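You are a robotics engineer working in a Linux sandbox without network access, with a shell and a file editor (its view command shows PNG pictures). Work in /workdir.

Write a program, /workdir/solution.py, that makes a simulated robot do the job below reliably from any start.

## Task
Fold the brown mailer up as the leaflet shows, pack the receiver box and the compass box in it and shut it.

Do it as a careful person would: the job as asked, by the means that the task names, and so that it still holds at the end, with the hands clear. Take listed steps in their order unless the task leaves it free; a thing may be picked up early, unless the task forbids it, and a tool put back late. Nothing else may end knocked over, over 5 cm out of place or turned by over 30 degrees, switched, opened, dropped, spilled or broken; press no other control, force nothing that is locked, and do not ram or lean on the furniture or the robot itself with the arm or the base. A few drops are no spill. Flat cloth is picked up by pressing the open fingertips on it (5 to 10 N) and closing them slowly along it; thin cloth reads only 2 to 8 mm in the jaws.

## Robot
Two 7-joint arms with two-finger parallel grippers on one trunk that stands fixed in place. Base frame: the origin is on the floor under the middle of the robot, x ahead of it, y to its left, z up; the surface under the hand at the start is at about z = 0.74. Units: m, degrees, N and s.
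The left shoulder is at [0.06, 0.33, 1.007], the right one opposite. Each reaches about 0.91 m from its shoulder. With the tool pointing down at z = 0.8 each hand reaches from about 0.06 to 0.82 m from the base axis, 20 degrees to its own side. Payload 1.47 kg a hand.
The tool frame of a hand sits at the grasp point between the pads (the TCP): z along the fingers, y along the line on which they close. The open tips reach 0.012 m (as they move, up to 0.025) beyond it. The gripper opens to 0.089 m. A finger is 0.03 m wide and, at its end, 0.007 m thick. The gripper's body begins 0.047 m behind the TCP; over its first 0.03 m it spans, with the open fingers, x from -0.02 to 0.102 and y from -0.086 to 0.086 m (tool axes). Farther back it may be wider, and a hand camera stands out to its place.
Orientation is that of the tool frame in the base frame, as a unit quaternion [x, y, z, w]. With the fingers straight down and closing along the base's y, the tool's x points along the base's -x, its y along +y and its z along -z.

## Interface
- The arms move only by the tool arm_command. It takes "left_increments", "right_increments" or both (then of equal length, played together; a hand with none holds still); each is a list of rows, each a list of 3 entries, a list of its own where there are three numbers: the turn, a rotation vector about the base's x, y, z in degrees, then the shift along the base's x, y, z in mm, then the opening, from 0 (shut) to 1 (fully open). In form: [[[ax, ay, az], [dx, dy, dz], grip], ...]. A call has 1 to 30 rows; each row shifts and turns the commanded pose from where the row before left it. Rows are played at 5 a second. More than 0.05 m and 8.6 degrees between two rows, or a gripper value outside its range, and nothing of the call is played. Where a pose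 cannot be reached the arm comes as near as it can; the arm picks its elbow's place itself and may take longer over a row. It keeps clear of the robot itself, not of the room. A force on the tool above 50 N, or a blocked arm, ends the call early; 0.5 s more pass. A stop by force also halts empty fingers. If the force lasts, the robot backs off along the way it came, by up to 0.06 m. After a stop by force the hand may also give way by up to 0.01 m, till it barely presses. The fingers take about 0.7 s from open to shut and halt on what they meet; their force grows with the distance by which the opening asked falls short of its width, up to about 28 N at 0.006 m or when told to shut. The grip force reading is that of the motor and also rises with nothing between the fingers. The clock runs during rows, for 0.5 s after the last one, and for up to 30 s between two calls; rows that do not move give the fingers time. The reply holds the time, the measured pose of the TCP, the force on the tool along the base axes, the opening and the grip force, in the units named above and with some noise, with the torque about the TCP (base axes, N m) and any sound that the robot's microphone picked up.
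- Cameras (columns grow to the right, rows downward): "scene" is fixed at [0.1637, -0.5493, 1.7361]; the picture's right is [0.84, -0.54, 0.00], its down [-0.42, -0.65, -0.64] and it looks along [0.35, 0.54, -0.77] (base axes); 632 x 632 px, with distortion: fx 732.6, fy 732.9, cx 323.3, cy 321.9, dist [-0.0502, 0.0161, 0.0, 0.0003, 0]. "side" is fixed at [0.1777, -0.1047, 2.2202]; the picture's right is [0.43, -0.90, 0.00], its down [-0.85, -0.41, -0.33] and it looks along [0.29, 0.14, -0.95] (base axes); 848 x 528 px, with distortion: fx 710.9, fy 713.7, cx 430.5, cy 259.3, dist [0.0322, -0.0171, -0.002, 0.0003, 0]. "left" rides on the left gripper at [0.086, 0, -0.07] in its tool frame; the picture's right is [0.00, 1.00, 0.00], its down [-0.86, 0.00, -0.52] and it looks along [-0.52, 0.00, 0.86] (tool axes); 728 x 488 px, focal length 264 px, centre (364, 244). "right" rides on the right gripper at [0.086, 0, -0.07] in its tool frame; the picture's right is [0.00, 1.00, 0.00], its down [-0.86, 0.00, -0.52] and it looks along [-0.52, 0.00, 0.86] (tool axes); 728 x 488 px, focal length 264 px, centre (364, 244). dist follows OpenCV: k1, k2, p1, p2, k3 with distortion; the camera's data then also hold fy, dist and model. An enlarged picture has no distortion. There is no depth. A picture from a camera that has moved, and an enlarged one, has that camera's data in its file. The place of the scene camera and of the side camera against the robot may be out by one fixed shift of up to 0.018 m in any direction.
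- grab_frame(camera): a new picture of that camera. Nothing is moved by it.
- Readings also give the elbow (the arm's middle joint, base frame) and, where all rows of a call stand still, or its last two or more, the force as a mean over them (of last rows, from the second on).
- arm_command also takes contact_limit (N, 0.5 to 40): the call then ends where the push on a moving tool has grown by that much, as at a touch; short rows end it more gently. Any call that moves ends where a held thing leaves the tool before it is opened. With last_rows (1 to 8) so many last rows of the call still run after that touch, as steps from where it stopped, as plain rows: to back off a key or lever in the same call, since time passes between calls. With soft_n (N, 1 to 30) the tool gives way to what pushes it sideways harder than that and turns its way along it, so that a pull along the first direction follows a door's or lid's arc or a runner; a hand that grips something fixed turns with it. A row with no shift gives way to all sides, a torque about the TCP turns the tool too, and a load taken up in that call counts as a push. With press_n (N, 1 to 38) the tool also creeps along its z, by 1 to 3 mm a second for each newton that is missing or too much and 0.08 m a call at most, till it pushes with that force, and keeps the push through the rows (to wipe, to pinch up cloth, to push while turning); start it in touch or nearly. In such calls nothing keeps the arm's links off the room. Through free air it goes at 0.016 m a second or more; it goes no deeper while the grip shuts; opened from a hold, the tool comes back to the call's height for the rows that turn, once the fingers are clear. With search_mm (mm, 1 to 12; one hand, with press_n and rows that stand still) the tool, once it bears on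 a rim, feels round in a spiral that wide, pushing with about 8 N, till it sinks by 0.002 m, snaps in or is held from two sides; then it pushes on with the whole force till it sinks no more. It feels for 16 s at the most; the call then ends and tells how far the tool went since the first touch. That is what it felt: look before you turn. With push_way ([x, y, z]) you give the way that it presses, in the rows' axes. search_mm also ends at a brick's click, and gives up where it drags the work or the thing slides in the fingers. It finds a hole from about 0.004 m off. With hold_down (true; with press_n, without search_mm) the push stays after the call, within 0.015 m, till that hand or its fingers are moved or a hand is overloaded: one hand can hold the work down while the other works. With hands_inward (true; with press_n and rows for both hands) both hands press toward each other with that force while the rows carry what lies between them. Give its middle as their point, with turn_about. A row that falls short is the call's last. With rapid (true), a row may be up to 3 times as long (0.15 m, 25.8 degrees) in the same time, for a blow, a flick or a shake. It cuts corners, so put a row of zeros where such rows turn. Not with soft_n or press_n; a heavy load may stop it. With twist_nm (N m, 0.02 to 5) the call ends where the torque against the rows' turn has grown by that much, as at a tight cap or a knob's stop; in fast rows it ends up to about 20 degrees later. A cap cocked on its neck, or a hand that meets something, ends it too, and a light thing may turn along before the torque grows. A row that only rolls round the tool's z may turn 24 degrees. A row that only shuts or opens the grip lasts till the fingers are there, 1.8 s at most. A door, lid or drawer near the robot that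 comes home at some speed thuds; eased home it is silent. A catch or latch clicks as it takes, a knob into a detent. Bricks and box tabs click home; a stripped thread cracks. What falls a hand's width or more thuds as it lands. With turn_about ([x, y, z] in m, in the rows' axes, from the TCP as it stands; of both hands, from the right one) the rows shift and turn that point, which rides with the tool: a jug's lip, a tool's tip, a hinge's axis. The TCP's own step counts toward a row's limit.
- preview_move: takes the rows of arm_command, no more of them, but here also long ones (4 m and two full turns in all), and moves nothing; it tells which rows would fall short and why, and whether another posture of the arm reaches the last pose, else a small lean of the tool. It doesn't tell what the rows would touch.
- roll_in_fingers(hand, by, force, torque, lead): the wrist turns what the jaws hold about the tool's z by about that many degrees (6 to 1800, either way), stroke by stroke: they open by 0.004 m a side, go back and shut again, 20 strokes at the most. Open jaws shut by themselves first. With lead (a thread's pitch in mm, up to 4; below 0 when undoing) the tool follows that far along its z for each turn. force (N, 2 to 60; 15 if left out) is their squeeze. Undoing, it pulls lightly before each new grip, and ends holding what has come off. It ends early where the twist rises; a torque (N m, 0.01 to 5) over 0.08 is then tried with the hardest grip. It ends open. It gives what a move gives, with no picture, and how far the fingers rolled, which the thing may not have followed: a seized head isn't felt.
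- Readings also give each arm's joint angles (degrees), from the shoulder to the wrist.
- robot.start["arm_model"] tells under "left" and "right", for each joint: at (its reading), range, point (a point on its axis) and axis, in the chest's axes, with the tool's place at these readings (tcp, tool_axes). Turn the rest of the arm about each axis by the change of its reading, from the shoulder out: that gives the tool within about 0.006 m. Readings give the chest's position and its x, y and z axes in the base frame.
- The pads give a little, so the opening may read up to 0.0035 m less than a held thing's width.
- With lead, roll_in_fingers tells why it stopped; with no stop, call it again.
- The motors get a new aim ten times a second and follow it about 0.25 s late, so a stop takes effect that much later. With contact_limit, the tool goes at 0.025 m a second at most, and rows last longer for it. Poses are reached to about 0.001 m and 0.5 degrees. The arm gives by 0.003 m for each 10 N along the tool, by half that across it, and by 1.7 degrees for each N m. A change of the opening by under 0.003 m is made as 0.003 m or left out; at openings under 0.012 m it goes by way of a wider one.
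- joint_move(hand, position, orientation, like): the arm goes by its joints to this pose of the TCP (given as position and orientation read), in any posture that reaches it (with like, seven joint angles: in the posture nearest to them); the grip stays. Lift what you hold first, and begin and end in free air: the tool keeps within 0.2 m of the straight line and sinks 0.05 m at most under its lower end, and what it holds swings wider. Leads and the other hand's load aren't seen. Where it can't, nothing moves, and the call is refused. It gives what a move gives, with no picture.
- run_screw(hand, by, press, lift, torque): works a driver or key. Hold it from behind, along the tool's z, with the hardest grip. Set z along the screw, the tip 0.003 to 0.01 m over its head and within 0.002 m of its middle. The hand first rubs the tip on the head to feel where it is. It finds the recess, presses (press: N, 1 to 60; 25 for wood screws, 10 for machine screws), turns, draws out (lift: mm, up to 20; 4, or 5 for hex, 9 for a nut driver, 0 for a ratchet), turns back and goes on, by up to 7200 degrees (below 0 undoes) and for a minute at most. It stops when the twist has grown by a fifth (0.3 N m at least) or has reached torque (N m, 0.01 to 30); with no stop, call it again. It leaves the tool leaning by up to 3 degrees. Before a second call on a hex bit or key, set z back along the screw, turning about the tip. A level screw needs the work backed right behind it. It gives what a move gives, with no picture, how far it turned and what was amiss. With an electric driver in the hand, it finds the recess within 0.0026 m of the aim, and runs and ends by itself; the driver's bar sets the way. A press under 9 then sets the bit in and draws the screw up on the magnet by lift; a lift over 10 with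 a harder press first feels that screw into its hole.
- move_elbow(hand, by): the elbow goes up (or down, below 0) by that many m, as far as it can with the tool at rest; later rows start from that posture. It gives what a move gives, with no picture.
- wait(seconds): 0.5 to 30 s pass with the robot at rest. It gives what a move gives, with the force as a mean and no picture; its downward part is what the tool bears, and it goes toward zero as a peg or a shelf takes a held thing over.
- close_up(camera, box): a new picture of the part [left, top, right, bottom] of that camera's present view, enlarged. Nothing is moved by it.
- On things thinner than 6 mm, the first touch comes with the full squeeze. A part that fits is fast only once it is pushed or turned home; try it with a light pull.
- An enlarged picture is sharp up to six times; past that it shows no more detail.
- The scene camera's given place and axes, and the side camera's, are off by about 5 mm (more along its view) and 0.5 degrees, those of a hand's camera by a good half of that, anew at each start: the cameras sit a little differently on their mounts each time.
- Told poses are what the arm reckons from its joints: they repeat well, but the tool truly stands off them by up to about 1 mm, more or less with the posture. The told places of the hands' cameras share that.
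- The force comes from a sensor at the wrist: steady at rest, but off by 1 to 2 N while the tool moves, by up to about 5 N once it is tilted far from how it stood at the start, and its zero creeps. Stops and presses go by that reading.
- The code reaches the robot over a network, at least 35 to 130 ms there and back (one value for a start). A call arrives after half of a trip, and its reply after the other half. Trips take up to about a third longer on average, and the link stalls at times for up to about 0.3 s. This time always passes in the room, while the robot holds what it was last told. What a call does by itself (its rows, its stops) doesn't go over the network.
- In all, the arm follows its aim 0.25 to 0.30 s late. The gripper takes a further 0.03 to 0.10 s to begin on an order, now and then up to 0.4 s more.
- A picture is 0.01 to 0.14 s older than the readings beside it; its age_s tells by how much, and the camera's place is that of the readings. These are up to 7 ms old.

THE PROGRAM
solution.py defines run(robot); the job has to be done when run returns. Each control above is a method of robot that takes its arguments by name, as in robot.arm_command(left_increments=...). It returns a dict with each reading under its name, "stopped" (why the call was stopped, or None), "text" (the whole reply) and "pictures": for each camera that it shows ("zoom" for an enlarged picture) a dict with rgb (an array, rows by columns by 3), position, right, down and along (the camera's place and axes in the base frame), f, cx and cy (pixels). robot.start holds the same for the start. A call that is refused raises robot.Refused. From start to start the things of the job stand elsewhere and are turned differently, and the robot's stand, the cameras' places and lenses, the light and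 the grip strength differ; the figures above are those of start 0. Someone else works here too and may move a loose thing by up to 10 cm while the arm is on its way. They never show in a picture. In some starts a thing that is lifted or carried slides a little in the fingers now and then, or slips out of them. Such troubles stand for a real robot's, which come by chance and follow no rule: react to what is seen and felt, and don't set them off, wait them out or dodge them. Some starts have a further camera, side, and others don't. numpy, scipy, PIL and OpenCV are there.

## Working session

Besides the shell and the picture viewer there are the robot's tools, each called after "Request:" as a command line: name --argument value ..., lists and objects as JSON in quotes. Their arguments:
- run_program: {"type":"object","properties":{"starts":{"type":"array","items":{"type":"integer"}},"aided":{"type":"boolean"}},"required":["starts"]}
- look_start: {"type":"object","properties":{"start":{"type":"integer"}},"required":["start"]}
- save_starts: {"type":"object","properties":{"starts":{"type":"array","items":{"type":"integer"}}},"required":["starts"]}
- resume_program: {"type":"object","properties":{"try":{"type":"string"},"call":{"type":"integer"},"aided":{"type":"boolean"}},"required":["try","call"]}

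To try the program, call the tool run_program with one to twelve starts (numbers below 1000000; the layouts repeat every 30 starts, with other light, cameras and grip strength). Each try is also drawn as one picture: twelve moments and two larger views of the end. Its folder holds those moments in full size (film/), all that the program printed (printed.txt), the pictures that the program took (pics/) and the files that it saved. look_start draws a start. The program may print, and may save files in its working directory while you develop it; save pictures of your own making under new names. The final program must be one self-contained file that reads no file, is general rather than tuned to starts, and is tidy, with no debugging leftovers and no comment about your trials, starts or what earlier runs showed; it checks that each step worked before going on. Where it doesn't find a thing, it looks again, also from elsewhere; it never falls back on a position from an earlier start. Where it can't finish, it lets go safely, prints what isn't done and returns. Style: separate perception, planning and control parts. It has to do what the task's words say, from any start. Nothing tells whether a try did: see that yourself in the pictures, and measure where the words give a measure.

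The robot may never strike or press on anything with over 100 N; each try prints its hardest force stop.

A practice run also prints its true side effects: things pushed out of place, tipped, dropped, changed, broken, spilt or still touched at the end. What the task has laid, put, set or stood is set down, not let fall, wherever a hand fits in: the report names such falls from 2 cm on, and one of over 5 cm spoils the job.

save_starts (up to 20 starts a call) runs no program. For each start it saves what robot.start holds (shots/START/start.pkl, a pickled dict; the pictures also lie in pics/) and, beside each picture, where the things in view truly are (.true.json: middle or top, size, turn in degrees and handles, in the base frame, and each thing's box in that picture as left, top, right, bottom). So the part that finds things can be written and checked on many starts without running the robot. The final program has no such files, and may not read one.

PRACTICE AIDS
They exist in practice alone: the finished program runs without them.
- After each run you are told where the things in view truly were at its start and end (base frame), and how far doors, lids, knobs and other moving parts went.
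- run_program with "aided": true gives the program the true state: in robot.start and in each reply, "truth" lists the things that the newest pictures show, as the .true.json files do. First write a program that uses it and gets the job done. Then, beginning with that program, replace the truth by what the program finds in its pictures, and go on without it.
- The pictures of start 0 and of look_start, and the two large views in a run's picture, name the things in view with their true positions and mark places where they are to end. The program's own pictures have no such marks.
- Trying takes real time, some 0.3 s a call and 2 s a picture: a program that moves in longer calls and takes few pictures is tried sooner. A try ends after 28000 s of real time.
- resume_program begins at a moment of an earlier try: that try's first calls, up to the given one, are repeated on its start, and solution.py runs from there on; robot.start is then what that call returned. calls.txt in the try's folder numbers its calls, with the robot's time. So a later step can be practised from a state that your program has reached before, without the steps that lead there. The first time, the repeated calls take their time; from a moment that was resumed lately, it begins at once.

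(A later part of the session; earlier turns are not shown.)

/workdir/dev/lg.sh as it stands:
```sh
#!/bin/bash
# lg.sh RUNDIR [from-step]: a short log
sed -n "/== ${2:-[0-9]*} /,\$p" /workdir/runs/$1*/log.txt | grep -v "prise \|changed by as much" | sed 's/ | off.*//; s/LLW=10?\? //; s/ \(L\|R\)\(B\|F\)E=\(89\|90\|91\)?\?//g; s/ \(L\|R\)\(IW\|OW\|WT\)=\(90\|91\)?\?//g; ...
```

```bash
cd /workdir; cat b.sh; wc -l src/*; dev/lg.sh 062_start44 99 | head -150
```

```text
#!/bin/bash
# builds a development solution.py from src and the script on stdin; with a step file, resumes from it
cd /workdir; cat > src/script.py; cat src/a_geometry.py src/b_*.py src/c_plan.py src/d_control.py src/e_job.py src/z_dev.py src/script.py > solution.py 2>/dev/null
if [ -n "$1" ]; then python3 - "$1" >> solution.py <<'PY'
import sys,zlib,base64,pickle
b=open(sys.argv[1],'rb').read(); print('SAVED =',repr(base64.b64encode(zlib.compress(b)).decode())); print('call',pickle.loads(b)['n'],file=sys.stderr)
PY
fi
python3 -m py_compile solution.py
  119 src/a_geometry.py
  356 src/b_perception.py
  398 src/c_plan.py
  286 src/d_control.py
  532 src/e_job.py
   43 src/script.py
   83 src/z_dev.py
 1817 total
== 99 drop receiver 150 -20
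[418 t992] look | 519.4 0.6 -89.0 n212 s0.93 err [1.6 -1.4] 0.0 left back=91 lid=-2 LW=2 RW=1 || BW=90 FW=90 LIW=92 LLW=2 LWT=88 RIW=89?
[418 t992] inside 0.00 0.00 | r [-390.1 18.2 8. ] y-63 t0 | c [240.5 164.5 8. ] y59 t0
[423 t1000] receiver | 530.3 392.0 27.7 n56 s0.98 err [0.1 -1.3] 0.3
[426 t1007] receiver | 530.8 393.1 27.8 n39 s0.81 err [-0.8 -2. ] 0.2
[429 t1016] picked receiver |l e[-0.5 -0.1 0.2] F[-0. -0.2 0. ] g44.4/0 | BW=90 FW=90? LIW=92 LLW=2 LWT=88 RIW=89?
[439 t1029] TROUBLE dropped on purpose |l e[-0.8 -0.3 0.4] F[-0.1 0. -0.7] g75.6/76 |r e[-0.3 0.3 -0.8] F[0.3 -0. -0.3] g0.0/0 | BW=90 FW=90 LIW=92 LLW=2 LWT=88 RIW=89
[448 t1044] look | 519.0 0.4 -89.2 n248 s0.94 err [1.4 -1. ] 0.2 right back=90 lid=-2 LW=2 RW=1 || BW=90 FW=90 LIW=92? LLW=2? LWT=88 RIW=89
[456 t1057] look | 519.4 0.6 -89.0 n221 s0.93 err [1.6 -1.5] 0.0 left back=91 lid=-2 LW=2 RW=1 || BW=90 FW=90 LIW=92 LLW=2 LWT=88 RIW=89?
[456 t1057] inside 0.00 0.07 [-124. -8.5 19. ] | r [-149.3 4.1 8. ] y-66 t0 | c [240.4 164.5 8. ] y59 t0
[461 t1064] receiver | 521.0 150.5 25.4 n52 s0.98 err [-0.2 -0.5] -0.4
 MOVED [466] receiver box [0.521, 0.15, 0.748] [0.57, 0.185, 0.748] -155.0
[468 t1079] touching |l e[-0.1 -0.4 0.6] F[0.2 -0. -0.1] g0.0/0 | BW=90 FW=90 LIW=92 LLW=2 LWT=88 RIW=89
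[469 t1083] slid box |l e[-0.7 0.8 0.6] F[0.3 -0. -0.2] g0.0/0 | BW=90 FW=90 LIW=92 LLW=2 LWT=88 RIW=89
[477 t1093] receiver | 570.7 185.8 24.8 n48 s1.00 err [-0. -0.9] 0.2
[484 t1108] touching |l e[0.1 0.3 2. ] F[-0. -1.5 4.8] g0.0/0 | BW=90 FW=90 LIW=92 LLW=2 LWT=88 RIW=89
 MOVED [485] receiver box [0.571, 0.185, 0.748] [0.571, 0.264, 0.748] -154.0
[485 t1111] slid box |l e[-0.4 0.5 2. ] F[1. 0.2 4.6] g0.0/0 | BW=90 FW=90 LIW=92 LLW=2 LWT=88 RIW=89
[491 t1118] receiver | 569.9 263.2 25.9 n70 s1.00 err [0. -0.2] 0.1
[496 t1128] receiver | 569.8 264.7 25.8 n43 s0.90 err [-0.6 -1.7] 0.2
[499 t1138] picked receiver |l e[0.3 -0.2 0.4] F[0.2 -0. 0.4] g44.4/0 | BW=90 FW=90 LIW=92 LLW=2 LWT=88 RIW=89
 STOPPED [502] stopped in row 2 (left hand): the held thing left the tool; the commanded pose is now the measured one
[505 t1145] TROUBLE the receiver box slipped out |l e[-0.4 -0.5 0.4] F[0.3 -0. 0. ] g30.1/30 |r e[-0.3 -0.2 -0.6] F[-0. -0.1 -0.3] g0.0/0 | BW=90 FW=90 LIW=92 LLW=2 LWT=88 RIW=89
[512 t1157] look | 519.1 0.4 -89.3 n251 s0.96 err [1.3 -1.1] 0.3 right back=91 lid=-2 LW=2 RW=1 || BW=90 FW=90 LIW=92? LLW=2? LWT=88 RIW=89
[520 t1170] look | 519.2 1.0 -89.1 n214 s0.93 err [2. -1.2] 0.1 left back=91 lid=-2 LW=2 RW=1 || BW=90 FW=90 LIW=92 LLW=2 LWT=88 RIW=89?
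[520 t1170] inside 0.00 0.00 | r [-263.5 32.1 8. ] y-66 t0 | c [240.7 164.9 8. ] y59 t0
[525 t1177] receiver | 546.4 265.8 25.1 n72 s1.00 err [0.2 -1. ] -0.1
[530 t1187] receiver | 547.3 266.6 25.4 n40 s0.83 err [-1. -1.3] -0.4
[533 t1196] picked receiver |l e[0.2 -0.1 0.2] F[0.2 0.1 0.1] g44.4/0 | BW=90 FW=90 LIW=92 LLW=2 LWT=88 RIW=89
[540 t1209] set down |l e[0. 0. 0.] F[0.1 0.1 0.7] g44.4/0 | BW=90 FW=90 LIW=92 LLW=2 LWT=88 RIW=89
[548 t1224] look | 519.8 0.4 -89.0 n213 s0.92 err [1.4 -1.8] 0.0 left back=91 lid=-2 LW=2 RW=1 || BW=90 FW=90 LIW=92 LLW=2 LWT=88 RIW=89?
[548 t1224] inside 0.48 0.00 [-34.5 -2. 19. ] | r [-31.6 -2.2 11. ] y-90 t0 | c [240.3 164.2 8. ] y59 t0
receiver 150 -20 True [-31.6 -2.2 11. ] yaw -90 tilt 0
[556 t1243] pinched receiver |l e[-0.5 -0.1 -0.7] F[0.2 -0. 0. ] g44.4/0 | BW=90 FW=90 LIW=92 LLW=2 LWT=88 RIW=89
[558 t1249] set down |l e[0. 0. 0.] F[0.1 -0.2 0.7] g44.4/0 | BW=90 FW=90 LIW=92 LLW=2 LWT=88 RIW=89
== 99 drop receiver 130 76
[566 t1264] look | 519.7 0.3 -89.0 n214 s0.92 err [1.3 -1.7] 0.0 left back=91 lid=-2 LW=2 RW=1 || BW=90 FW=90 LIW=92 LLW=2 LWT=88 RIW=89?
[566 t1264] inside 0.00 0.00 | r [-290. -14.9 8. ] y-60 t0 | c [240. 164.3 8. ] y59 t0
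[571 t1272] receiver | 499.9 291.1 -149.1 n55 s0.98 err [0.5 1. ] 0.1
[574 t1280] receiver | 500.5 292.2 -149.3 n42 s0.88 err [1.6 1.6] 0.3
[577 t1290] picked receiver |l e[0.5 -0. -0. ] F[0.1 -0. 0.4] g44.4/0 | BW=90 FW=90 LIW=92 LLW=2 LWT=88 RIW=89?
[585 t1300] TROUBLE dropped on purpose |l e[0.7 -0.2 -0.2] F[0. 0. -0.1] g85.8/85 |r e[-0.5 0.2 -0.3] F[-0.1 -0.1 -0.1] g0.0/0 | BW=90 FW=90 LIW=92 LLW=2 LWT=88 RIW=89
[594 t1314] look | 519.2 -0.1 -89.2 n247 s0.94 err [0.9 -1.2] 0.2 right back=90 lid=-2 LW=2 RW=1 || BW=90 FW=90 LIW=92? LLW=2? LWT=88 RIW=89
[602 t1328] look | 519.6 0.3 -89.1 n222 s0.92 err [1.3 -1.6] 0.1 left back=91 lid=-2 LW=2 RW=1 || BW=90 FW=90 LIW=92 LLW=2 LWT=88 RIW=89?
[602 t1328] inside 0.00 0.31 [-115.1 -13.5 19. ] | r [-124.9 -13.5 8. ] y-79 t0 | c [240.1 164.5 8. ] y59 t0
[607 t1337] receiver | 504.2 125.5 12.1 n68 s0.99 err [-0.3 -0.5] -0.1
[614 t1354] touching |l e[0.1 0.3 2.1] F[1.2 -0.6 4.2] g0.0/0 | BW=90 FW=90 LIW=92 LLW=2 LWT=88 RIW=89
 MOVED [615] receiver box [0.505, 0.125, 0.748] [0.504, 0.263, 0.748] -168.0
[615 t1358] slid box |l e[-0.6 1.1 2.2] F[1.5 -0.2 4.7] g0.0/0 | BW=90 FW=90 LIW=92 LLW=2 LWT=88 RIW=89
[623 t1368] receiver | 503.0 263.9 11.6 n57 s1.00 err [-0.2 -0.9] 0.4
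[628 t1378] receiver | 502.9 263.5 11.2 n29 s0.60 err [-0. -0.5] 0.8
[631 t1386] picked receiver |l e[-0.7 -0.5 0.7] F[0.1 0.2 0.3] g44.4/0 | BW=90 FW=90 LIW=92 LLW=2 LWT=88 RIW=89
[641 t1406] set down |l e[0. 0. 0.] F[0. 0.1 1. ] g44.4/0 | BW=90 FW=90 LIW=92 LLW=2 LWT=88 RIW=89
[649 t1421] look | 520.0 0.2 -89.1 n215 s0.91 err [1.2 -2. ] 0.1 left back=91 lid=-2 LW=2 RW=1 || BW=90 FW=90 LIW=92 LLW=2 LWT=88 RIW=89?
[649 t1421] inside 0.50 0.00 [-34. -3. 19.] | r [-30.8 -2.5 11. ] y90 t0 | c [240. 164. 8.] y59 t0
receiver 130 76 True [-30.8 -2.5 11. ] yaw 90 tilt 0
[657 t1441] pinched receiver |l e[-0. -0.4 0.2] F[0.3 0.1 0.1] g44.4/0 | BW=90 FW=90 LIW=92 LLW=2 LWT=88 RIW=89
[659 t1447] set down |l e[0. 0. 0.] F[0.1 0.4 0.8] g44.4/0 | BW=90 FW=90 LIW=92 LLW=2 LWT=88 RIW=89
== 99 drop receiver 105 76
[667 t1461] look | 519.7 -0.2 -89.0 n216 s0.92 err [0.8 -1.7] 0.0 left back=91 lid=-2 LW=2 RW=1 || BW=90 FW=90 LIW=92 LLW=2 LWT=88 RIW=89?
[667 t1461] inside 0.00 0.00 | r [-289.5 -14.6 8. ] y119 t0 | c [239.7 164.2 8. ] y59 t0
[672 t1468] receiver | 500.1 289.7 -149.8 n55 s1.00 err [0.4 0.5] -0.2
[675 t1476] receiver | 500.5 290.7 -149.9 n39 s0.81 err [1.3 1.2] -0.1
[678 t1485] picked receiver |l e[-0.1 -0.2 -0.2] F[0. 0.3 0.4] g44.4/0 | BW=90 FW=90 LIW=92 LLW=2 LWT=88 RIW=89?
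[686 t1495] TROUBLE dropped on purpose |l e[-0.1 -0.1 -0.5] F[0.3 -0.1 0.2] g85.8/85 |r e[-1. 0.2 -0.6] F[0.1 -0. -0.3] g0.0/0 | BW=90 FW=90 LIW=92 LLW=2 LWT=88 RIW=89
[695 t1510] look | 519.4 -0.3 -89.3 n253 s0.94 err [0.7 -1.4] 0.3 right back=90 lid=-2 LW=3 RW=0 || BW=90 FW=90 LIW=92? LLW=2? LWT=88 RIW=89
[703 t1524] look | 519.7 -0.1 -89.0 n220 s0.92 err [0.8 -1.7] 0.0 left back=91 lid=-2 LW=2 RW=1 || BW=90 FW=90 LIW=92 LLW=2 LWT=88 RIW=89?
[703 t1524] inside 0.91 0.00 [-48. -1. 19.] | r [-46.2 -0.9 11. ] y92 t180 | c [239.7 164.2 8. ] y59 t0
[710 t1543] touching |l e[0. -0. 2.2] F[-0.8 0.4 4.1] g0.0/0 | BW=90 FW=90 LIW=92 LLW=2 LWT=88 RIW=89
 MOVED [711] receiver box [0.518, 0.046, 0.751] [0.519, 0.031, 0.751] 3.0
[711 t1545] slid box |l e[-0.1 -0.2 2.3] F[-2.1 -1. 5.6] g0.0/0 | BW=90 FW=90 LIW=92 LLW=2 LWT=88 RIW=89
[719 t1560] look | 521.2 -14.7 -89.0 n201 s0.90 err [1.2 -2.2] -0.0 left back=91 lid=-2 LW=2 RW=1 || BW=90 FW=90 LIW=92 LLW=2 LWT=88 RIW=89?
[719 t1560] inside 0.90 0.00 [-48. -1. 19.] | r [-45.8 -1.3 11. ] y92 t180 | c [225.3 162.7 8. ] y59 t0
[726 t1579] touching |l e[0.8 0.4 2.1] F[-1.1 -1.1 4.1] g0.0/0 | BW=90 FW=90 LIW=92 LLW=2 LWT=88 RIW=89
[727 t1580] slid box |l e[0.4 -0.2 2.2] F[-2.4 -0.6 5.8] g0.0/0 | BW=90 FW=90 LIW=92 LLW=2 LWT=88 RIW=89
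[735 t1594] look | 522.4 -19.0 -89.0 n215 s0.90 err [1. -1.4] -0.0 left back=91 lid=-2 LW=2 RW=1 || BW=90 FW=90 LIW=92 LLW=2 LWT=88 RIW=89?
[735 t1594] inside 0.91 0.00 [-48. -1. 19.] | r [-46. -1.5 11. ] y92 t180 | c [221. 161.6 8. ] y59 t0
[742 t1615] touching |l e[0.4 0.2 1.8] F[0.7 0.3 3.8] g0.0/0 | BW=90 FW=90 LIW=92 LLW=2 LWT=88 RIW=89
[743 t1616] slid box |l e[-0. -0.9 1.6] F[-2. -1.9 6.1] g0.0/0 | BW=90 FW=90 LIW=92 LLW=2 LWT=88 RIW=89
[751 t1630] look | 523.4 -23.6 -88.9 n210 s0.91 err [1.3 -1.4] -0.1 left back=91 lid=-2 LW=2 RW=1 || BW=90 FW=90 LIW=92 LLW=2 LWT=88 RIW=89?
[751 t1630] inside 0.90 0.00 [-48. -1. 19.] | r [-45.7 -1.5 11. ] y92 t180 | c [216.4 160.7 8. ] y59 t0
receiver 105 76 True [-45.7 -1.5 11. ] yaw 92 tilt 180
TROUBLE [758] the left hand met something on its way down
[758 t1646] end |l e[0. 0. 0.] F[-0.5 0.4 1.5] g59.5/59 |r e[-0.4 0.4 -0.4] F[0.2 -0. -0.4] g0.0/0 | BW=90 FW=90 LIW=92 LLW=2 LWT=87 RIW=89
```

```bash
cd /workdir; cat src/e_job.py
```

```text
# ======================================================================================
# The job
# ======================================================================================

SETTING = 15
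TRIES = 6
SLOT = {"receiver": -31.5, "compass": 31.5}


class Job:
    """The steps of the job. Each checks its result, and can be begun anew with free hands."""

    def __init__(self, robot):
        self.arms = Arms(robot)
        self.eyes = Eyes(self.arms)
        self.holding = dict.fromkeys(HANDS)
        self.goal, self.ground, self.site = None, None, None

    @property
    def mailer(self):
        return self.eyes.mailer.place

    def angle(self, crease):
        return self.eyes.mailer.angles.get(crease, 0)

    def check(self, hand, crease, least, most, inside=False):
        """Looks whether the crease stands between these angles."""
        self.eyes.find_mailer(hand, inside)
        if not least <= self.angle(crease) <= most:
            raise Trouble(f"the {crease} stands at {self.angle(crease):.0f} degrees")

    def displaced(self):
        return self.site is not None and not self.mailer.near(self.site, 30, 12)

    def locate(self, hand):
        """Looks whether the mailer still lies where it is worked on, and returns the picture."""
        view = self.eyes.find_mailer(hand, inside=self.site is not None and not self.angle("back"))
        if self.displaced():
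            raise Trouble("the mailer is out of its place")
        return view

    # ---- Getting to the work and away from it

    def place(self, *poses):
        return [self.mailer.pose(pose) for pose in poses]

    def at(self, hand, *poses):
        """Poses planned for the left hand in the mailer's frame, for this hand in the base frame."""
        return self.place(*(mirrored(pose, SIDE[hand]) for pose in poses))

    def easiest(self, hand, choices):
        return min(choices, key=lambda poses: self.arms.model[hand].posture(poses)[0])

    def enter(self, hand, poses, height=100):
        """Feels its way down to the first of the poses, in a posture that suits them all."""
        self.arms.travel(hand, [shifted(poses[0], UP * height), *poses[::3], poses[-1]], self.eyes.blocks())
        if not self.arms.follow(hand, poses[:1], pace=10, contact_limit=8) and apart(self.arms.aim[hand], poses[0]) > 5:
            raise Trouble(f"the {hand} hand met something on its way down")

    def rise(self, hand, height=150):
        self.arms.shift(hand, UP * max(1, TABLE + height - self.arms.aim[hand].p[2]))
        self.arms.trail[hand] = []

    def hold_down(self, hand, pose, force):
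        self.enter(hand, [shifted(pose, UP * 6)])
        self.arms.tare(hand)
        self.holding[hand] = "press"
        self.arms.move(hand, pose, settle=2)
        self.arms.load(hand, force)
        log('pressing', hand)

    def pinch(self, hand, what, poses, gap, least, most):
        self.enter(hand, [pose._replace(gap=gap) for pose in poses], 90)
        self.holding[hand] = what
        self.arms.pinch(hand, least, most)
        log('pinched ' + what, hand)

    def let_go(self, hand):
        if self.holding[hand] == "press":
            for share in (0.5, 0):
                self.arms.bear(hand, UP * share * self.arms.force(hand)[2])
        elif self.holding[hand]:
            self.arms.grip(hand, max(30, self.arms.pose(hand).gap + 6))
        if self.holding[hand]:
            self.holding[hand] = None
            self.rise(hand)

    def free(self, hand):
        """Lets go of everything and makes room for this hand."""
        for each in HANDS:
            self.let_go(each)
        self.eyes.stand_by(OTHER[hand])

    def withdraw(self):
        """Takes both hands out of the work, the holding one last."""
        for hand in sorted(HANDS, key=lambda each: bool(self.holding[each])):
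            self.arms.retrace(hand)
            self.let_go(hand)
        for hand in HANDS:
            self.eyes.stand_by(hand)

    def hold(self, hand, what):
        """Has this hand alone hold the front wall or its own side wall."""
        if self.holding[hand] == what:
            return
        self.free(hand)
        self.locate(hand)
        if what == "front":
            self.pinch(hand, what, self.at(hand, front_wall_pinch(-45, 25, 83)), 50, 1.5, 5)
            self.eyes.expect({"front": 83})
        else:
            self.pinch(hand, what, self.at(hand, wall_pinch(-25, 30, 20)), 36, 7, 13)
        self.eyes.find_mailer(OTHER[hand])

    def tilt(self, hand, angle, reach):
        """Rolls the pinched mailer so that its side away from this hand comes up."""
        pivot = self.mailer.point(X * SIDE[hand] * reach)
        self.arms.move(hand, swung(self.arms.aim[hand], pivot, self.mailer.R @ Y * SIDE[hand], angle), pace=5)

    # ---- The boxes

    def slide(self, hand, spot, goal):
        """Puts the fingertips on the box that lies at this spot of the mailer's frame, and slides it to the goal."""
        arms = self.arms
        touch, end = self.place(box_touch(spot), shifted(box_touch(spot), goal - spot))
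        arms.travel(hand, [shifted(touch, UP * 120), touch, end], self.eyes.blocks())
        arms.tare(hand)
        arms.follow(hand, [touch], pace=6, contact_limit=3)
        self.holding[hand] = "press"
        arms.load(hand, 4)
        log('touching', hand)
        arms.shift(hand, end.p - touch.p, pace=8)
        log('slid box', hand)
        self.let_go(hand)

    def draw_out(self, hand, name):
        """Finds the box, and slides it to where there is room to grip it."""
        for _ in range(4):
            box = self.eyes.find_box(hand, name)
            if not self.eyes.cramped(box):
                return box
            spot = self.mailer.local(box.origin) * (1, 1, 0)
            goal = vec(SIDE[hand] * LANE, spot[1], 0)
            self.slide(hand, spot, goal)
            self.eyes.boxes[name] = Place(*self.mailer.point((spot + goal) / 2)[:2], box.yaw)
        raise Trouble(f"the {name} box does not come away from the mailer")

    def pick(self, hand, name, ways):
        """Takes the box by its long sides. Returns the hand's poses along the easiest of the ways from where it lies."""
        arms, eyes, width = self.arms, self.eyes, BOX_WIDTH[name]

        def cost(way):
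            room = clearance(hand_body(way[0].p, way[0].R), eyes.blocks()[-1])
            return arms.model[hand].posture(way)[0] + 10 * max(0, 30 - room)
        for _ in range(3):
            way = min(([box_grasp(place, width) for place in places] for places in ways(self.draw_out(hand, name))), key=cost)
            arms.travel(hand, [shifted(way[0], UP * 100), *way], eyes.blocks())
            if eyes.still_there(hand, name):
                break
        else:
            raise Trouble(f"the {name} box does not stay where it was seen")
        arms.grip(hand, width + 26)
        arms.move(hand, way[0]._replace(gap=width + 26), pace=10, contact_limit=8)
        self.holding[hand] = name
        arms.pinch(hand, width - 4, width + 6)
        log('picked ' + name, hand)
        return way[1:]

    def carry(self, hand, name, way):
        for pose in way:
            self.arms.move(hand, pose)
            self.eyes.boxes[name] = Place(*pose.p[:2], self.eyes.boxes[name].yaw)
            if self.arms.pose(hand).gap < BOX_WIDTH[name] - 5:
                self.let_go(hand)
                raise Trouble(f"the {name} box slipped out")

    def set_down(self, hand, pose):
        """Lowers the box till it is borne, and lets go."""
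        self.arms.follow(hand, [shifted(pose, -UP * 3)], pace=4, contact_limit=4)
        log('set down', hand)
        if self.arms.pose(hand).p[2] > pose.p[2] + 22:
            raise Trouble("the box met something on its way down")
        self.let_go(hand)

    def park(self, name):
        """Moves the box aside if it lies where the blank has to go."""
        hand = self.eyes.box_hand(name)
        others = [patch(place, -30, 30, -30, 30) for other, place in self.eyes.boxes.items() if other != name]
        spot = parking_place(self.eyes.table, self.ground + others, self.eyes.boxes[name], hand)
        if spot:
            self.free(hand)
            way = self.pick(hand, name, lambda box: parking_ways(box, spot))
            self.carry(hand, name, way)
            self.set_down(hand, shifted(way[-1], -UP * CARRY_HEIGHT))
            self.eyes.find_box(hand, name)

    def pack(self, name):
        """Puts the box into its half of the mailer, clear of where the wings and the tuck flap go down."""
        hand, slot = self.eyes.box_hand(name), X * SLOT[name]
        self.free(hand)
        for count in range(5):
            spot = spot_inside(self.locate(hand), BOXES[name], self.mailer)
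            if spot is None:
                self.carry(hand, name, self.pick(hand, name, lambda box: packing_ways(box, self.mailer, SLOT[name])))
                self.set_down(hand, box_grasp(self.mailer.moved(SLOT[name], 0, -90, CARD), BOX_WIDTH[name]))
            elif np.linalg.norm(spot - slot) < 12 or count > 2:
                return
            else:
                self.slide(hand, spot, slot)
        raise Trouble(f"the {name} box does not lie in the mailer")

    # ---- The long walls

    def prise_front_wall(self, hand, roll, push=16):
        """Pushes on the front wall's edge with that force and carries it up by friction."""
        arms, holder, back = self.arms, OTHER[hand], self.mailer.R @ Y

        def way(camera):
            return self.at(holder, shifted(edge_lift(0, WALL + 8, camera), UP * 10), edge_lift(20, WALL, camera, roll))
        camera = min((X, -X), key=lambda each: arms.model[hand].posture(way(each))[0])
        self.enter(hand, way(camera))
        arms.tare(hand)
        squeeze, sink = -7.0, -1.0

        def go(*angles):
            arms.move(hand, *self.at(holder, *(shifted(edge_lift(a, WALL - squeeze, camera, roll), -UP * sink) for a in angles)), pace=3, settle=2)
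            log(f'prise {squeeze:.1f} {sink:.1f}', hand, holder)
        for level in (0, 0, 0.3 * push, 0.6 * push, 0.9 * push, push):
            if level:
                arms.bear(holder, UP * 31 + back * level / 2)
                squeeze = max(squeeze, -2) + min(5, (level + arms.force(hand) @ back) / 1.5)
            sink += np.clip((4 - arms.force(hand)[2]) / 2.2, -1, 1.5)
            go(0)
        for a0, a1 in ((0, 10), (10, 22), (22, 35), (35, 52)):
            if -arms.force(hand) @ back < push / 4:
                break
            squeeze += np.clip((push + arms.force(hand) @ back) / 1.5, -2, 4)
            go(*steps(a0, a1, 3))
        arms.shift(hand, -back * 50, pace=5)
        arms.bear(holder, UP * 24)
        self.rise(hand, 110)
        self.eyes.doubt("front", 40)
        self.eyes.find_mailer(hand)

    def raise_front_wall(self):
        arms, eyes = self.arms, self.eyes
        press = card_press(BESIDE_NOTCH, 10, vec(-0.55, 0.4, 1))
        holder = "left" if arms.model["left"].posture(self.place(press))[0] < 120 else "right"
        hand = OTHER[holder]
        eyes.stand_by(hand)
        eyes.find_mailer(holder)
        self.hold_down(holder, *self.at(holder, press), 30)
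        eyes.find_mailer(hand)
        if np.linalg.norm(self.at(holder, press)[0].p - arms.pose(holder).p) > 12:
            raise Trouble("the blank was moved before it was held")
        for roll in (0, 0.6, 0.3):
            if self.angle("front") < 12:
                self.prise_front_wall(hand, roll)
        if self.angle("front") < 12:
            raise Trouble("the front wall's edge does not come up")
        path = self.at(holder, shifted(front_wall_push(15), -Y * 15), *(front_wall_push(a) for a in steps(15, 145, 4)))
        self.enter(hand, path, 70)
        eyes.doubt("front", 100)
        arms.move(hand, *path, pace=6)
        arms.wait(SETTING)
        log('overfolded', hand, holder)
        arms.move(hand, *path[:12:-2], pace=10)
        self.rise(hand)
        self.free("right")
        self.check("right", "front", 70, 100, inside=True)

    def drag(self, goal):
        """Draws the mailer by its front wall."""
        hand = "right"
        self.eyes.stand_by("left")
        grasp = front_wall_pinch(-30, 0, 83)
        flipped = swung(grasp, grasp.p, grasp.R[:, 2], 180)
        path = self.easiest(hand, [[place.pose(pose) for place in drag_way(self.mailer, goal)] for pose in (grasp, flipped)])
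        self.pinch(hand, "handle", path, 50, 1.5, 5)
        self.arms.move(hand, *path, pace=15)
        self.eyes.mailer, self.site = self.eyes.mailer._replace(place=goal), goal
        self.let_go(hand)
        self.locate(hand)

    def raise_back_wall(self):
        arms, eyes, holder, pusher = self.arms, self.eyes, "right", "left"
        self.hold(holder, "front")
        path = self.at(pusher, lid_push(10, -25), *(lid_push(a) for a in steps(10, 100, 5)), lid_press(105), lid_press(148))
        self.enter(pusher, path, 90)
        eyes.doubt("back", 100)
        self.tilt(holder, 8, 215)
        arms.move(pusher, path[1], pace=8)
        self.tilt(holder, -8, 215)
        self.let_go(holder)
        self.hold_down(holder, *self.at(holder, card_press(-15, 0, vec(-0.7, -0.2, 1))), 20)
        arms.move(pusher, *self.at(pusher, *(lid_push(a) for a in steps(10, 100, 5))), pace=12)
        arms.wait(8)
        log('lid 100', pusher, holder)
        arms.move(pusher, *self.at(pusher, *(lid_push(a) for a in steps(100, 50, 5))), pace=15)
        eyes.expect({"back": 58})
        self.let_go(holder)
        self.hold_down(holder, *self.at(holder, card_press(-172, 0, vec(-0.45, 0, 1), 76)), 22)
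        arms.move(pusher, *self.at(pusher, *(lid_push(a) for a in steps(50, 95, 5)), lid_press(105)), pace=10)
        arms.move(pusher, *self.at(pusher, *(lid_press(a) for a in steps(105, 148, 5))), pace=8)
        arms.wait(SETTING)
        log('set', pusher, holder)
        arms.move(pusher, *self.at(pusher, *(lid_press(a) for a in steps(148, 80, 8)), shifted(lid_press(80), vec(-110, 15, 20))), pace=12)
        eyes.expect({"back": 84, "lid": 0, "left wing": 10, "right wing": 0})
        self.free(holder)
        self.check(holder, "back", 70, 100)

    # ---- The ears and the side walls

    def fold_ear(self, hand, end):
        arms, wall = self.arms, {1: "back", -1: "front"}[end]
        self.hold(OTHER[hand], "front")
        start = shifted(ear_push(end, 0, self.angle(wall)), end * Y * 12)
        path = self.at(hand, shifted(start, -X * 45), start, *(ear_push(end, a, self.angle(wall)) for a in steps(0, 152, 6)))
        self.enter(hand, path, 60)
        ear = f"{hand} {wall} ear"
        self.eyes.doubt(ear, 90)
        arms.move(hand, *path, pace=7, settle=1)
        arms.wait(SETTING)
        log(f'ear {end}', hand, OTHER[hand])
        back = [ear_push(end, a, self.angle(wall)) for a in steps(152, 70, 10)]
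        arms.move(hand, *self.at(hand, *back, shifted(back[-1], vec(-50, 0, 20))), pace=10)
        self.eyes.expect({ear: 90})
        self.check(hand, ear, 60, 110)
        self.eyes.expect({ear: 90}, loose=False)

    def hold_ears(self, hand):
        """Pinches the tips of both ears, with both long walls leaning out alike."""
        self.hold(OTHER[hand], "front")
        lean = np.clip(self.angle("back"), 70, 80)
        self.arms.move(OTHER[hand], *self.at(OTHER[hand], front_wall_pinch(-45, 25, lean)), pace=3)
        self.pinch(hand, "ears", self.at(hand, wall_pinch(1.5, 18, 4)), 40, 1.5, 7)
        self.let_go(OTHER[hand])
        self.eyes.expect({"front": lean})
        self.eyes.find_mailer(OTHER[hand])

    def square_walls(self, hand):
        """Pushes the pinched tips of both ears down, which sets both long walls upright."""
        arms = self.arms
        goal = arms.pose(hand).p - UP * 52 * sin(87.5 - self.angle("back"))
        for step in (8, *[3] * 9):
            arms.steer(hand, goal, step)
            if arms.pose(hand).p[2] - goal[2] < 0.5:
                break
        log(f'square {arms.pose(hand).p - goal}', hand)
        arms.relax(hand)

    def roll_side_wall(self, hand):
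        """Raises the side wall and rolls it over the ears."""
        arms, holder = self.arms, OTHER[hand]
        first, curled = self.angle(holder + " wall") < 80, self.angle(hand + " top") > 0
        if first:
            self.hold_ears(holder)
        else:
            self.hold(holder, "side")
        if curled:
            lift = self.at(hand, shifted(curled_wall_lift(48), vec(-25, 0, 10)), *(curled_wall_lift(a) for a in steps(48, 90, 4)))
            roll = self.at(hand, *(side_wall_roll(a) for a in steps(75, 160, 5)))
        else:
            lift = self.at(hand, shifted(side_wall_lift(20), -X * 40), *(side_wall_lift(a) for a in steps(20, 88, 4)),
                           *(side_wall_roll(a) for a in steps(0, 30, 5)))
            roll = self.at(hand, *(side_wall_roll(a) for a in steps(30, 160, 5)))
        self.enter(hand, lift + roll, 60)
        self.eyes.doubt(hand + " wall", 90)
        if not curled:
            tilt, reach = (7.5, 215) if first else (9, 95)
            self.tilt(holder, tilt, reach)
            arms.move(hand, lift[1], pace=8)
            self.tilt(holder, -tilt, reach)
        arms.move(hand, *lift[1:], pace=6)
        log('lifted', hand, holder)
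        if first:
            self.square_walls(holder)
        self.eyes.expect({hand + " top": 50, hand + " inner": 55}, loose=False)
        arms.move(hand, *roll, pace=5)
        log('roll 160', hand, holder)

    def hook_tabs(self, hand):
        """Squeezes the inner wall against the ears, easing its tabs over the base, and draws them down into their slots."""
        arms = self.arms
        for height in (19, 23, 26, 29):
            arms.move(hand, *self.at(hand, wall_pinch(-28, height, 0, 6)), settle=4)
            log('squeezed', hand)
            if arms.pose(hand).gap < 10.5:
                break
        arms.move(hand, *self.at(hand, wall_pinch(-28, 4, 0, 6)), pace=1, settle=2)
        log('slid', hand)
        arms.relax(hand)
        arms.grip(hand, 30)
        self.rise(hand, 100)

    def fold_side_wall(self, hand):
        arms, wall = self.arms, hand + " wall"
        arms.clicks = 0
        if self.angle(wall) < 80:
            self.roll_side_wall(hand)
            self.hook_tabs(hand)
        self.eyes.doubt(wall, 90)
        self.check(hand, wall, 84, 96)
        self.eyes.expect({wall: 90, hand + " top": 90, hand + " inner": 90, "front": 89}, loose=False)
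        for force in (25, 33):
            self.hold_down(hand, *self.at(hand, wall_top_press(-EAR_X)), force)
            self.let_go(hand)
            if arms.clicks >= 2:
                break
        self.eyes.doubt(wall, 90)
        self.check(hand, wall, 86, 94)
        self.eyes.expect({wall: 90}, loose=False)

    # ---- The lid

    def fold_tuck(self):
        arms, hand = self.arms, "left"
        self.hold(OTHER[hand], "side")
        lid, tuck = self.angle("lid") + self.angle("back") - 90, self.angle("tuck")
        start = tuck_pinch(tuck, lid, 60)
        path = self.at(hand, shifted(start, -X * 70), start, *(tuck_pinch(a, lid) for a in steps(tuck, 110, 6)))
        self.enter(hand, path, 10)
        self.eyes.doubt("tuck", 100)
        arms.move(hand, path[1], pace=12)
        arms.pinch(hand, 1.5, 5)
        arms.move(hand, *path[2:], pace=7)
        arms.wait(SETTING)
        log('tuck set', hand, OTHER[hand])
        arms.move(hand, *self.at(hand, *(tuck_pinch(a, lid) for a in steps(110, 65, 6))), pace=8)
        arms.grip(hand, 30)
        arms.shift(hand, OUTWARD[hand] * 90)
        self.eyes.expect({"tuck": 64})
        self.check(hand, "tuck", 50, 100)

    def fold_wing(self, hand):
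        arms = self.arms
        self.hold(OTHER[hand], "side")
        lid = self.angle("lid")
        start = shifted(wing_push(-20, lid), Y * 8)
        path = self.at(hand, shifted(start, -X * 50), start, *(wing_push(a, lid) for a in steps(-20, 152, 6)))
        self.enter(hand, path, 40)
        self.eyes.doubt(hand + " wing", 90)
        arms.move(hand, *path, pace=7, settle=1)
        arms.wait(SETTING)
        log('wing set', hand, OTHER[hand])
        back = [wing_push(a, lid) for a in steps(152, 70, 10)]
        arms.move(hand, *self.at(hand, *back, shifted(back[-1], -X * 60)), pace=10)
        self.eyes.expect({hand + " wing": 86})
        self.check(hand, hand + " wing", 70, 110)

    def shut(self):
        arms, hand, holder = self.arms, "right", "left"
        self.let_go(holder)
        self.hold_down(holder, *self.at(holder, wall_press()), 12)
        push = [shifted(lid_shut(0, reach=25), Y * 15), *(lid_shut(a, reach=np.interp(a, (0, 40), (25, 38))) for a in steps(0, 55, 5))]
        fold = [lid_shut(55, a) for a in steps(50, 113, 6)]
        lead = [lid_shut(a, 113) for a in steps(55, 68, 3)]
        press = [lid_shut(a, lean=-5) for a in steps(70, 93, 3)]
        self.enter(hand, self.at(hand, *push, *fold, *lead, *press), 70)
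        self.eyes.doubt("lid", 96)
        for path in (push, fold + lead, press):
            arms.move(hand, *self.at(hand, *path), pace=5, settle=1)
            log('shutting', hand, holder)
        arms.wait(SETTING)
        self.rise(hand)
        self.eyes.expect({"lid": 90, "tuck": 90})
        self.free(hand)
        self.check(hand, "lid", 78, 100)

    # ---- The whole

    def plan(self):
        self.eyes.survey()
        self.goal = folding_place(self.eyes.table, self.mailer, self.eyes.boxes.values())
        self.ground = needed_ground(self.eyes.table, self.mailer, self.goal)

    def recover(self):
        """Frees the hands, looks how things stand, and puts back what has been moved."""
        self.withdraw()
        if self.goal:
            self.eyes.find_mailer("right", inside=not self.angle("back"))
            for name in BOXES if self.angle("right wall") < 80 else ():
                self.eyes.find_box(self.eyes.box_hand(name), name)
                self.park(name)
            if self.displaced() and self.angle("lid") < 30:
                self.drag(self.site)

    def attempt(self, what, step, recover=True):
        """Does the step, several times if need be; tells whether it has worked."""
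        for count in range(TRIES):
            try:
                if count and recover:
                    self.recover()
                step()
                return True
            except Trouble as trouble:
                print(f"Trying to {what}: {trouble}.")
                log(f'TROUBLE {trouble}', *HANDS)
        return False

    def steps(self):
        yield "find the things", self.plan
        for name in BOXES:
            yield f"move the {name} box out of the way", partial(self.park, name)
        yield "raise the front wall", self.raise_front_wall
        yield "turn the blank", lambda: self.drag(self.goal)
        yield "raise the back wall", self.raise_back_wall
        yield "move the mailer in from the edge", lambda: self.drag(inner_place(self.eyes.table, self.goal))
        for hand, end in product(HANDS, (1, -1)):
            yield f"fold in a {hand} ear", partial(self.fold_ear, hand, end)
        for hand in HANDS:
            yield f"roll the {hand} side wall", partial(self.fold_side_wall, hand)
        for name in BOXES:
            yield f"pack the {name} box", partial(self.pack, name)
        yield "fold the tuck flap", self.fold_tuck
        for hand in HANDS:
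            yield f"fold the {hand} wing", partial(self.fold_wing, hand)
        yield "shut the lid", self.shut


def run(robot):
    job = Job(robot)
    left_to_do = list(job.steps())
    while left_to_do and job.attempt(*left_to_do[0]):
        del left_to_do[0]
    job.attempt("take the hands clear", job.withdraw, recover=False)
    if left_to_do:
        print("Not done: " + "; ".join(what for what, _ in left_to_do) + ".")
    else:
        print("The mailer is folded, packed and shut.")
```

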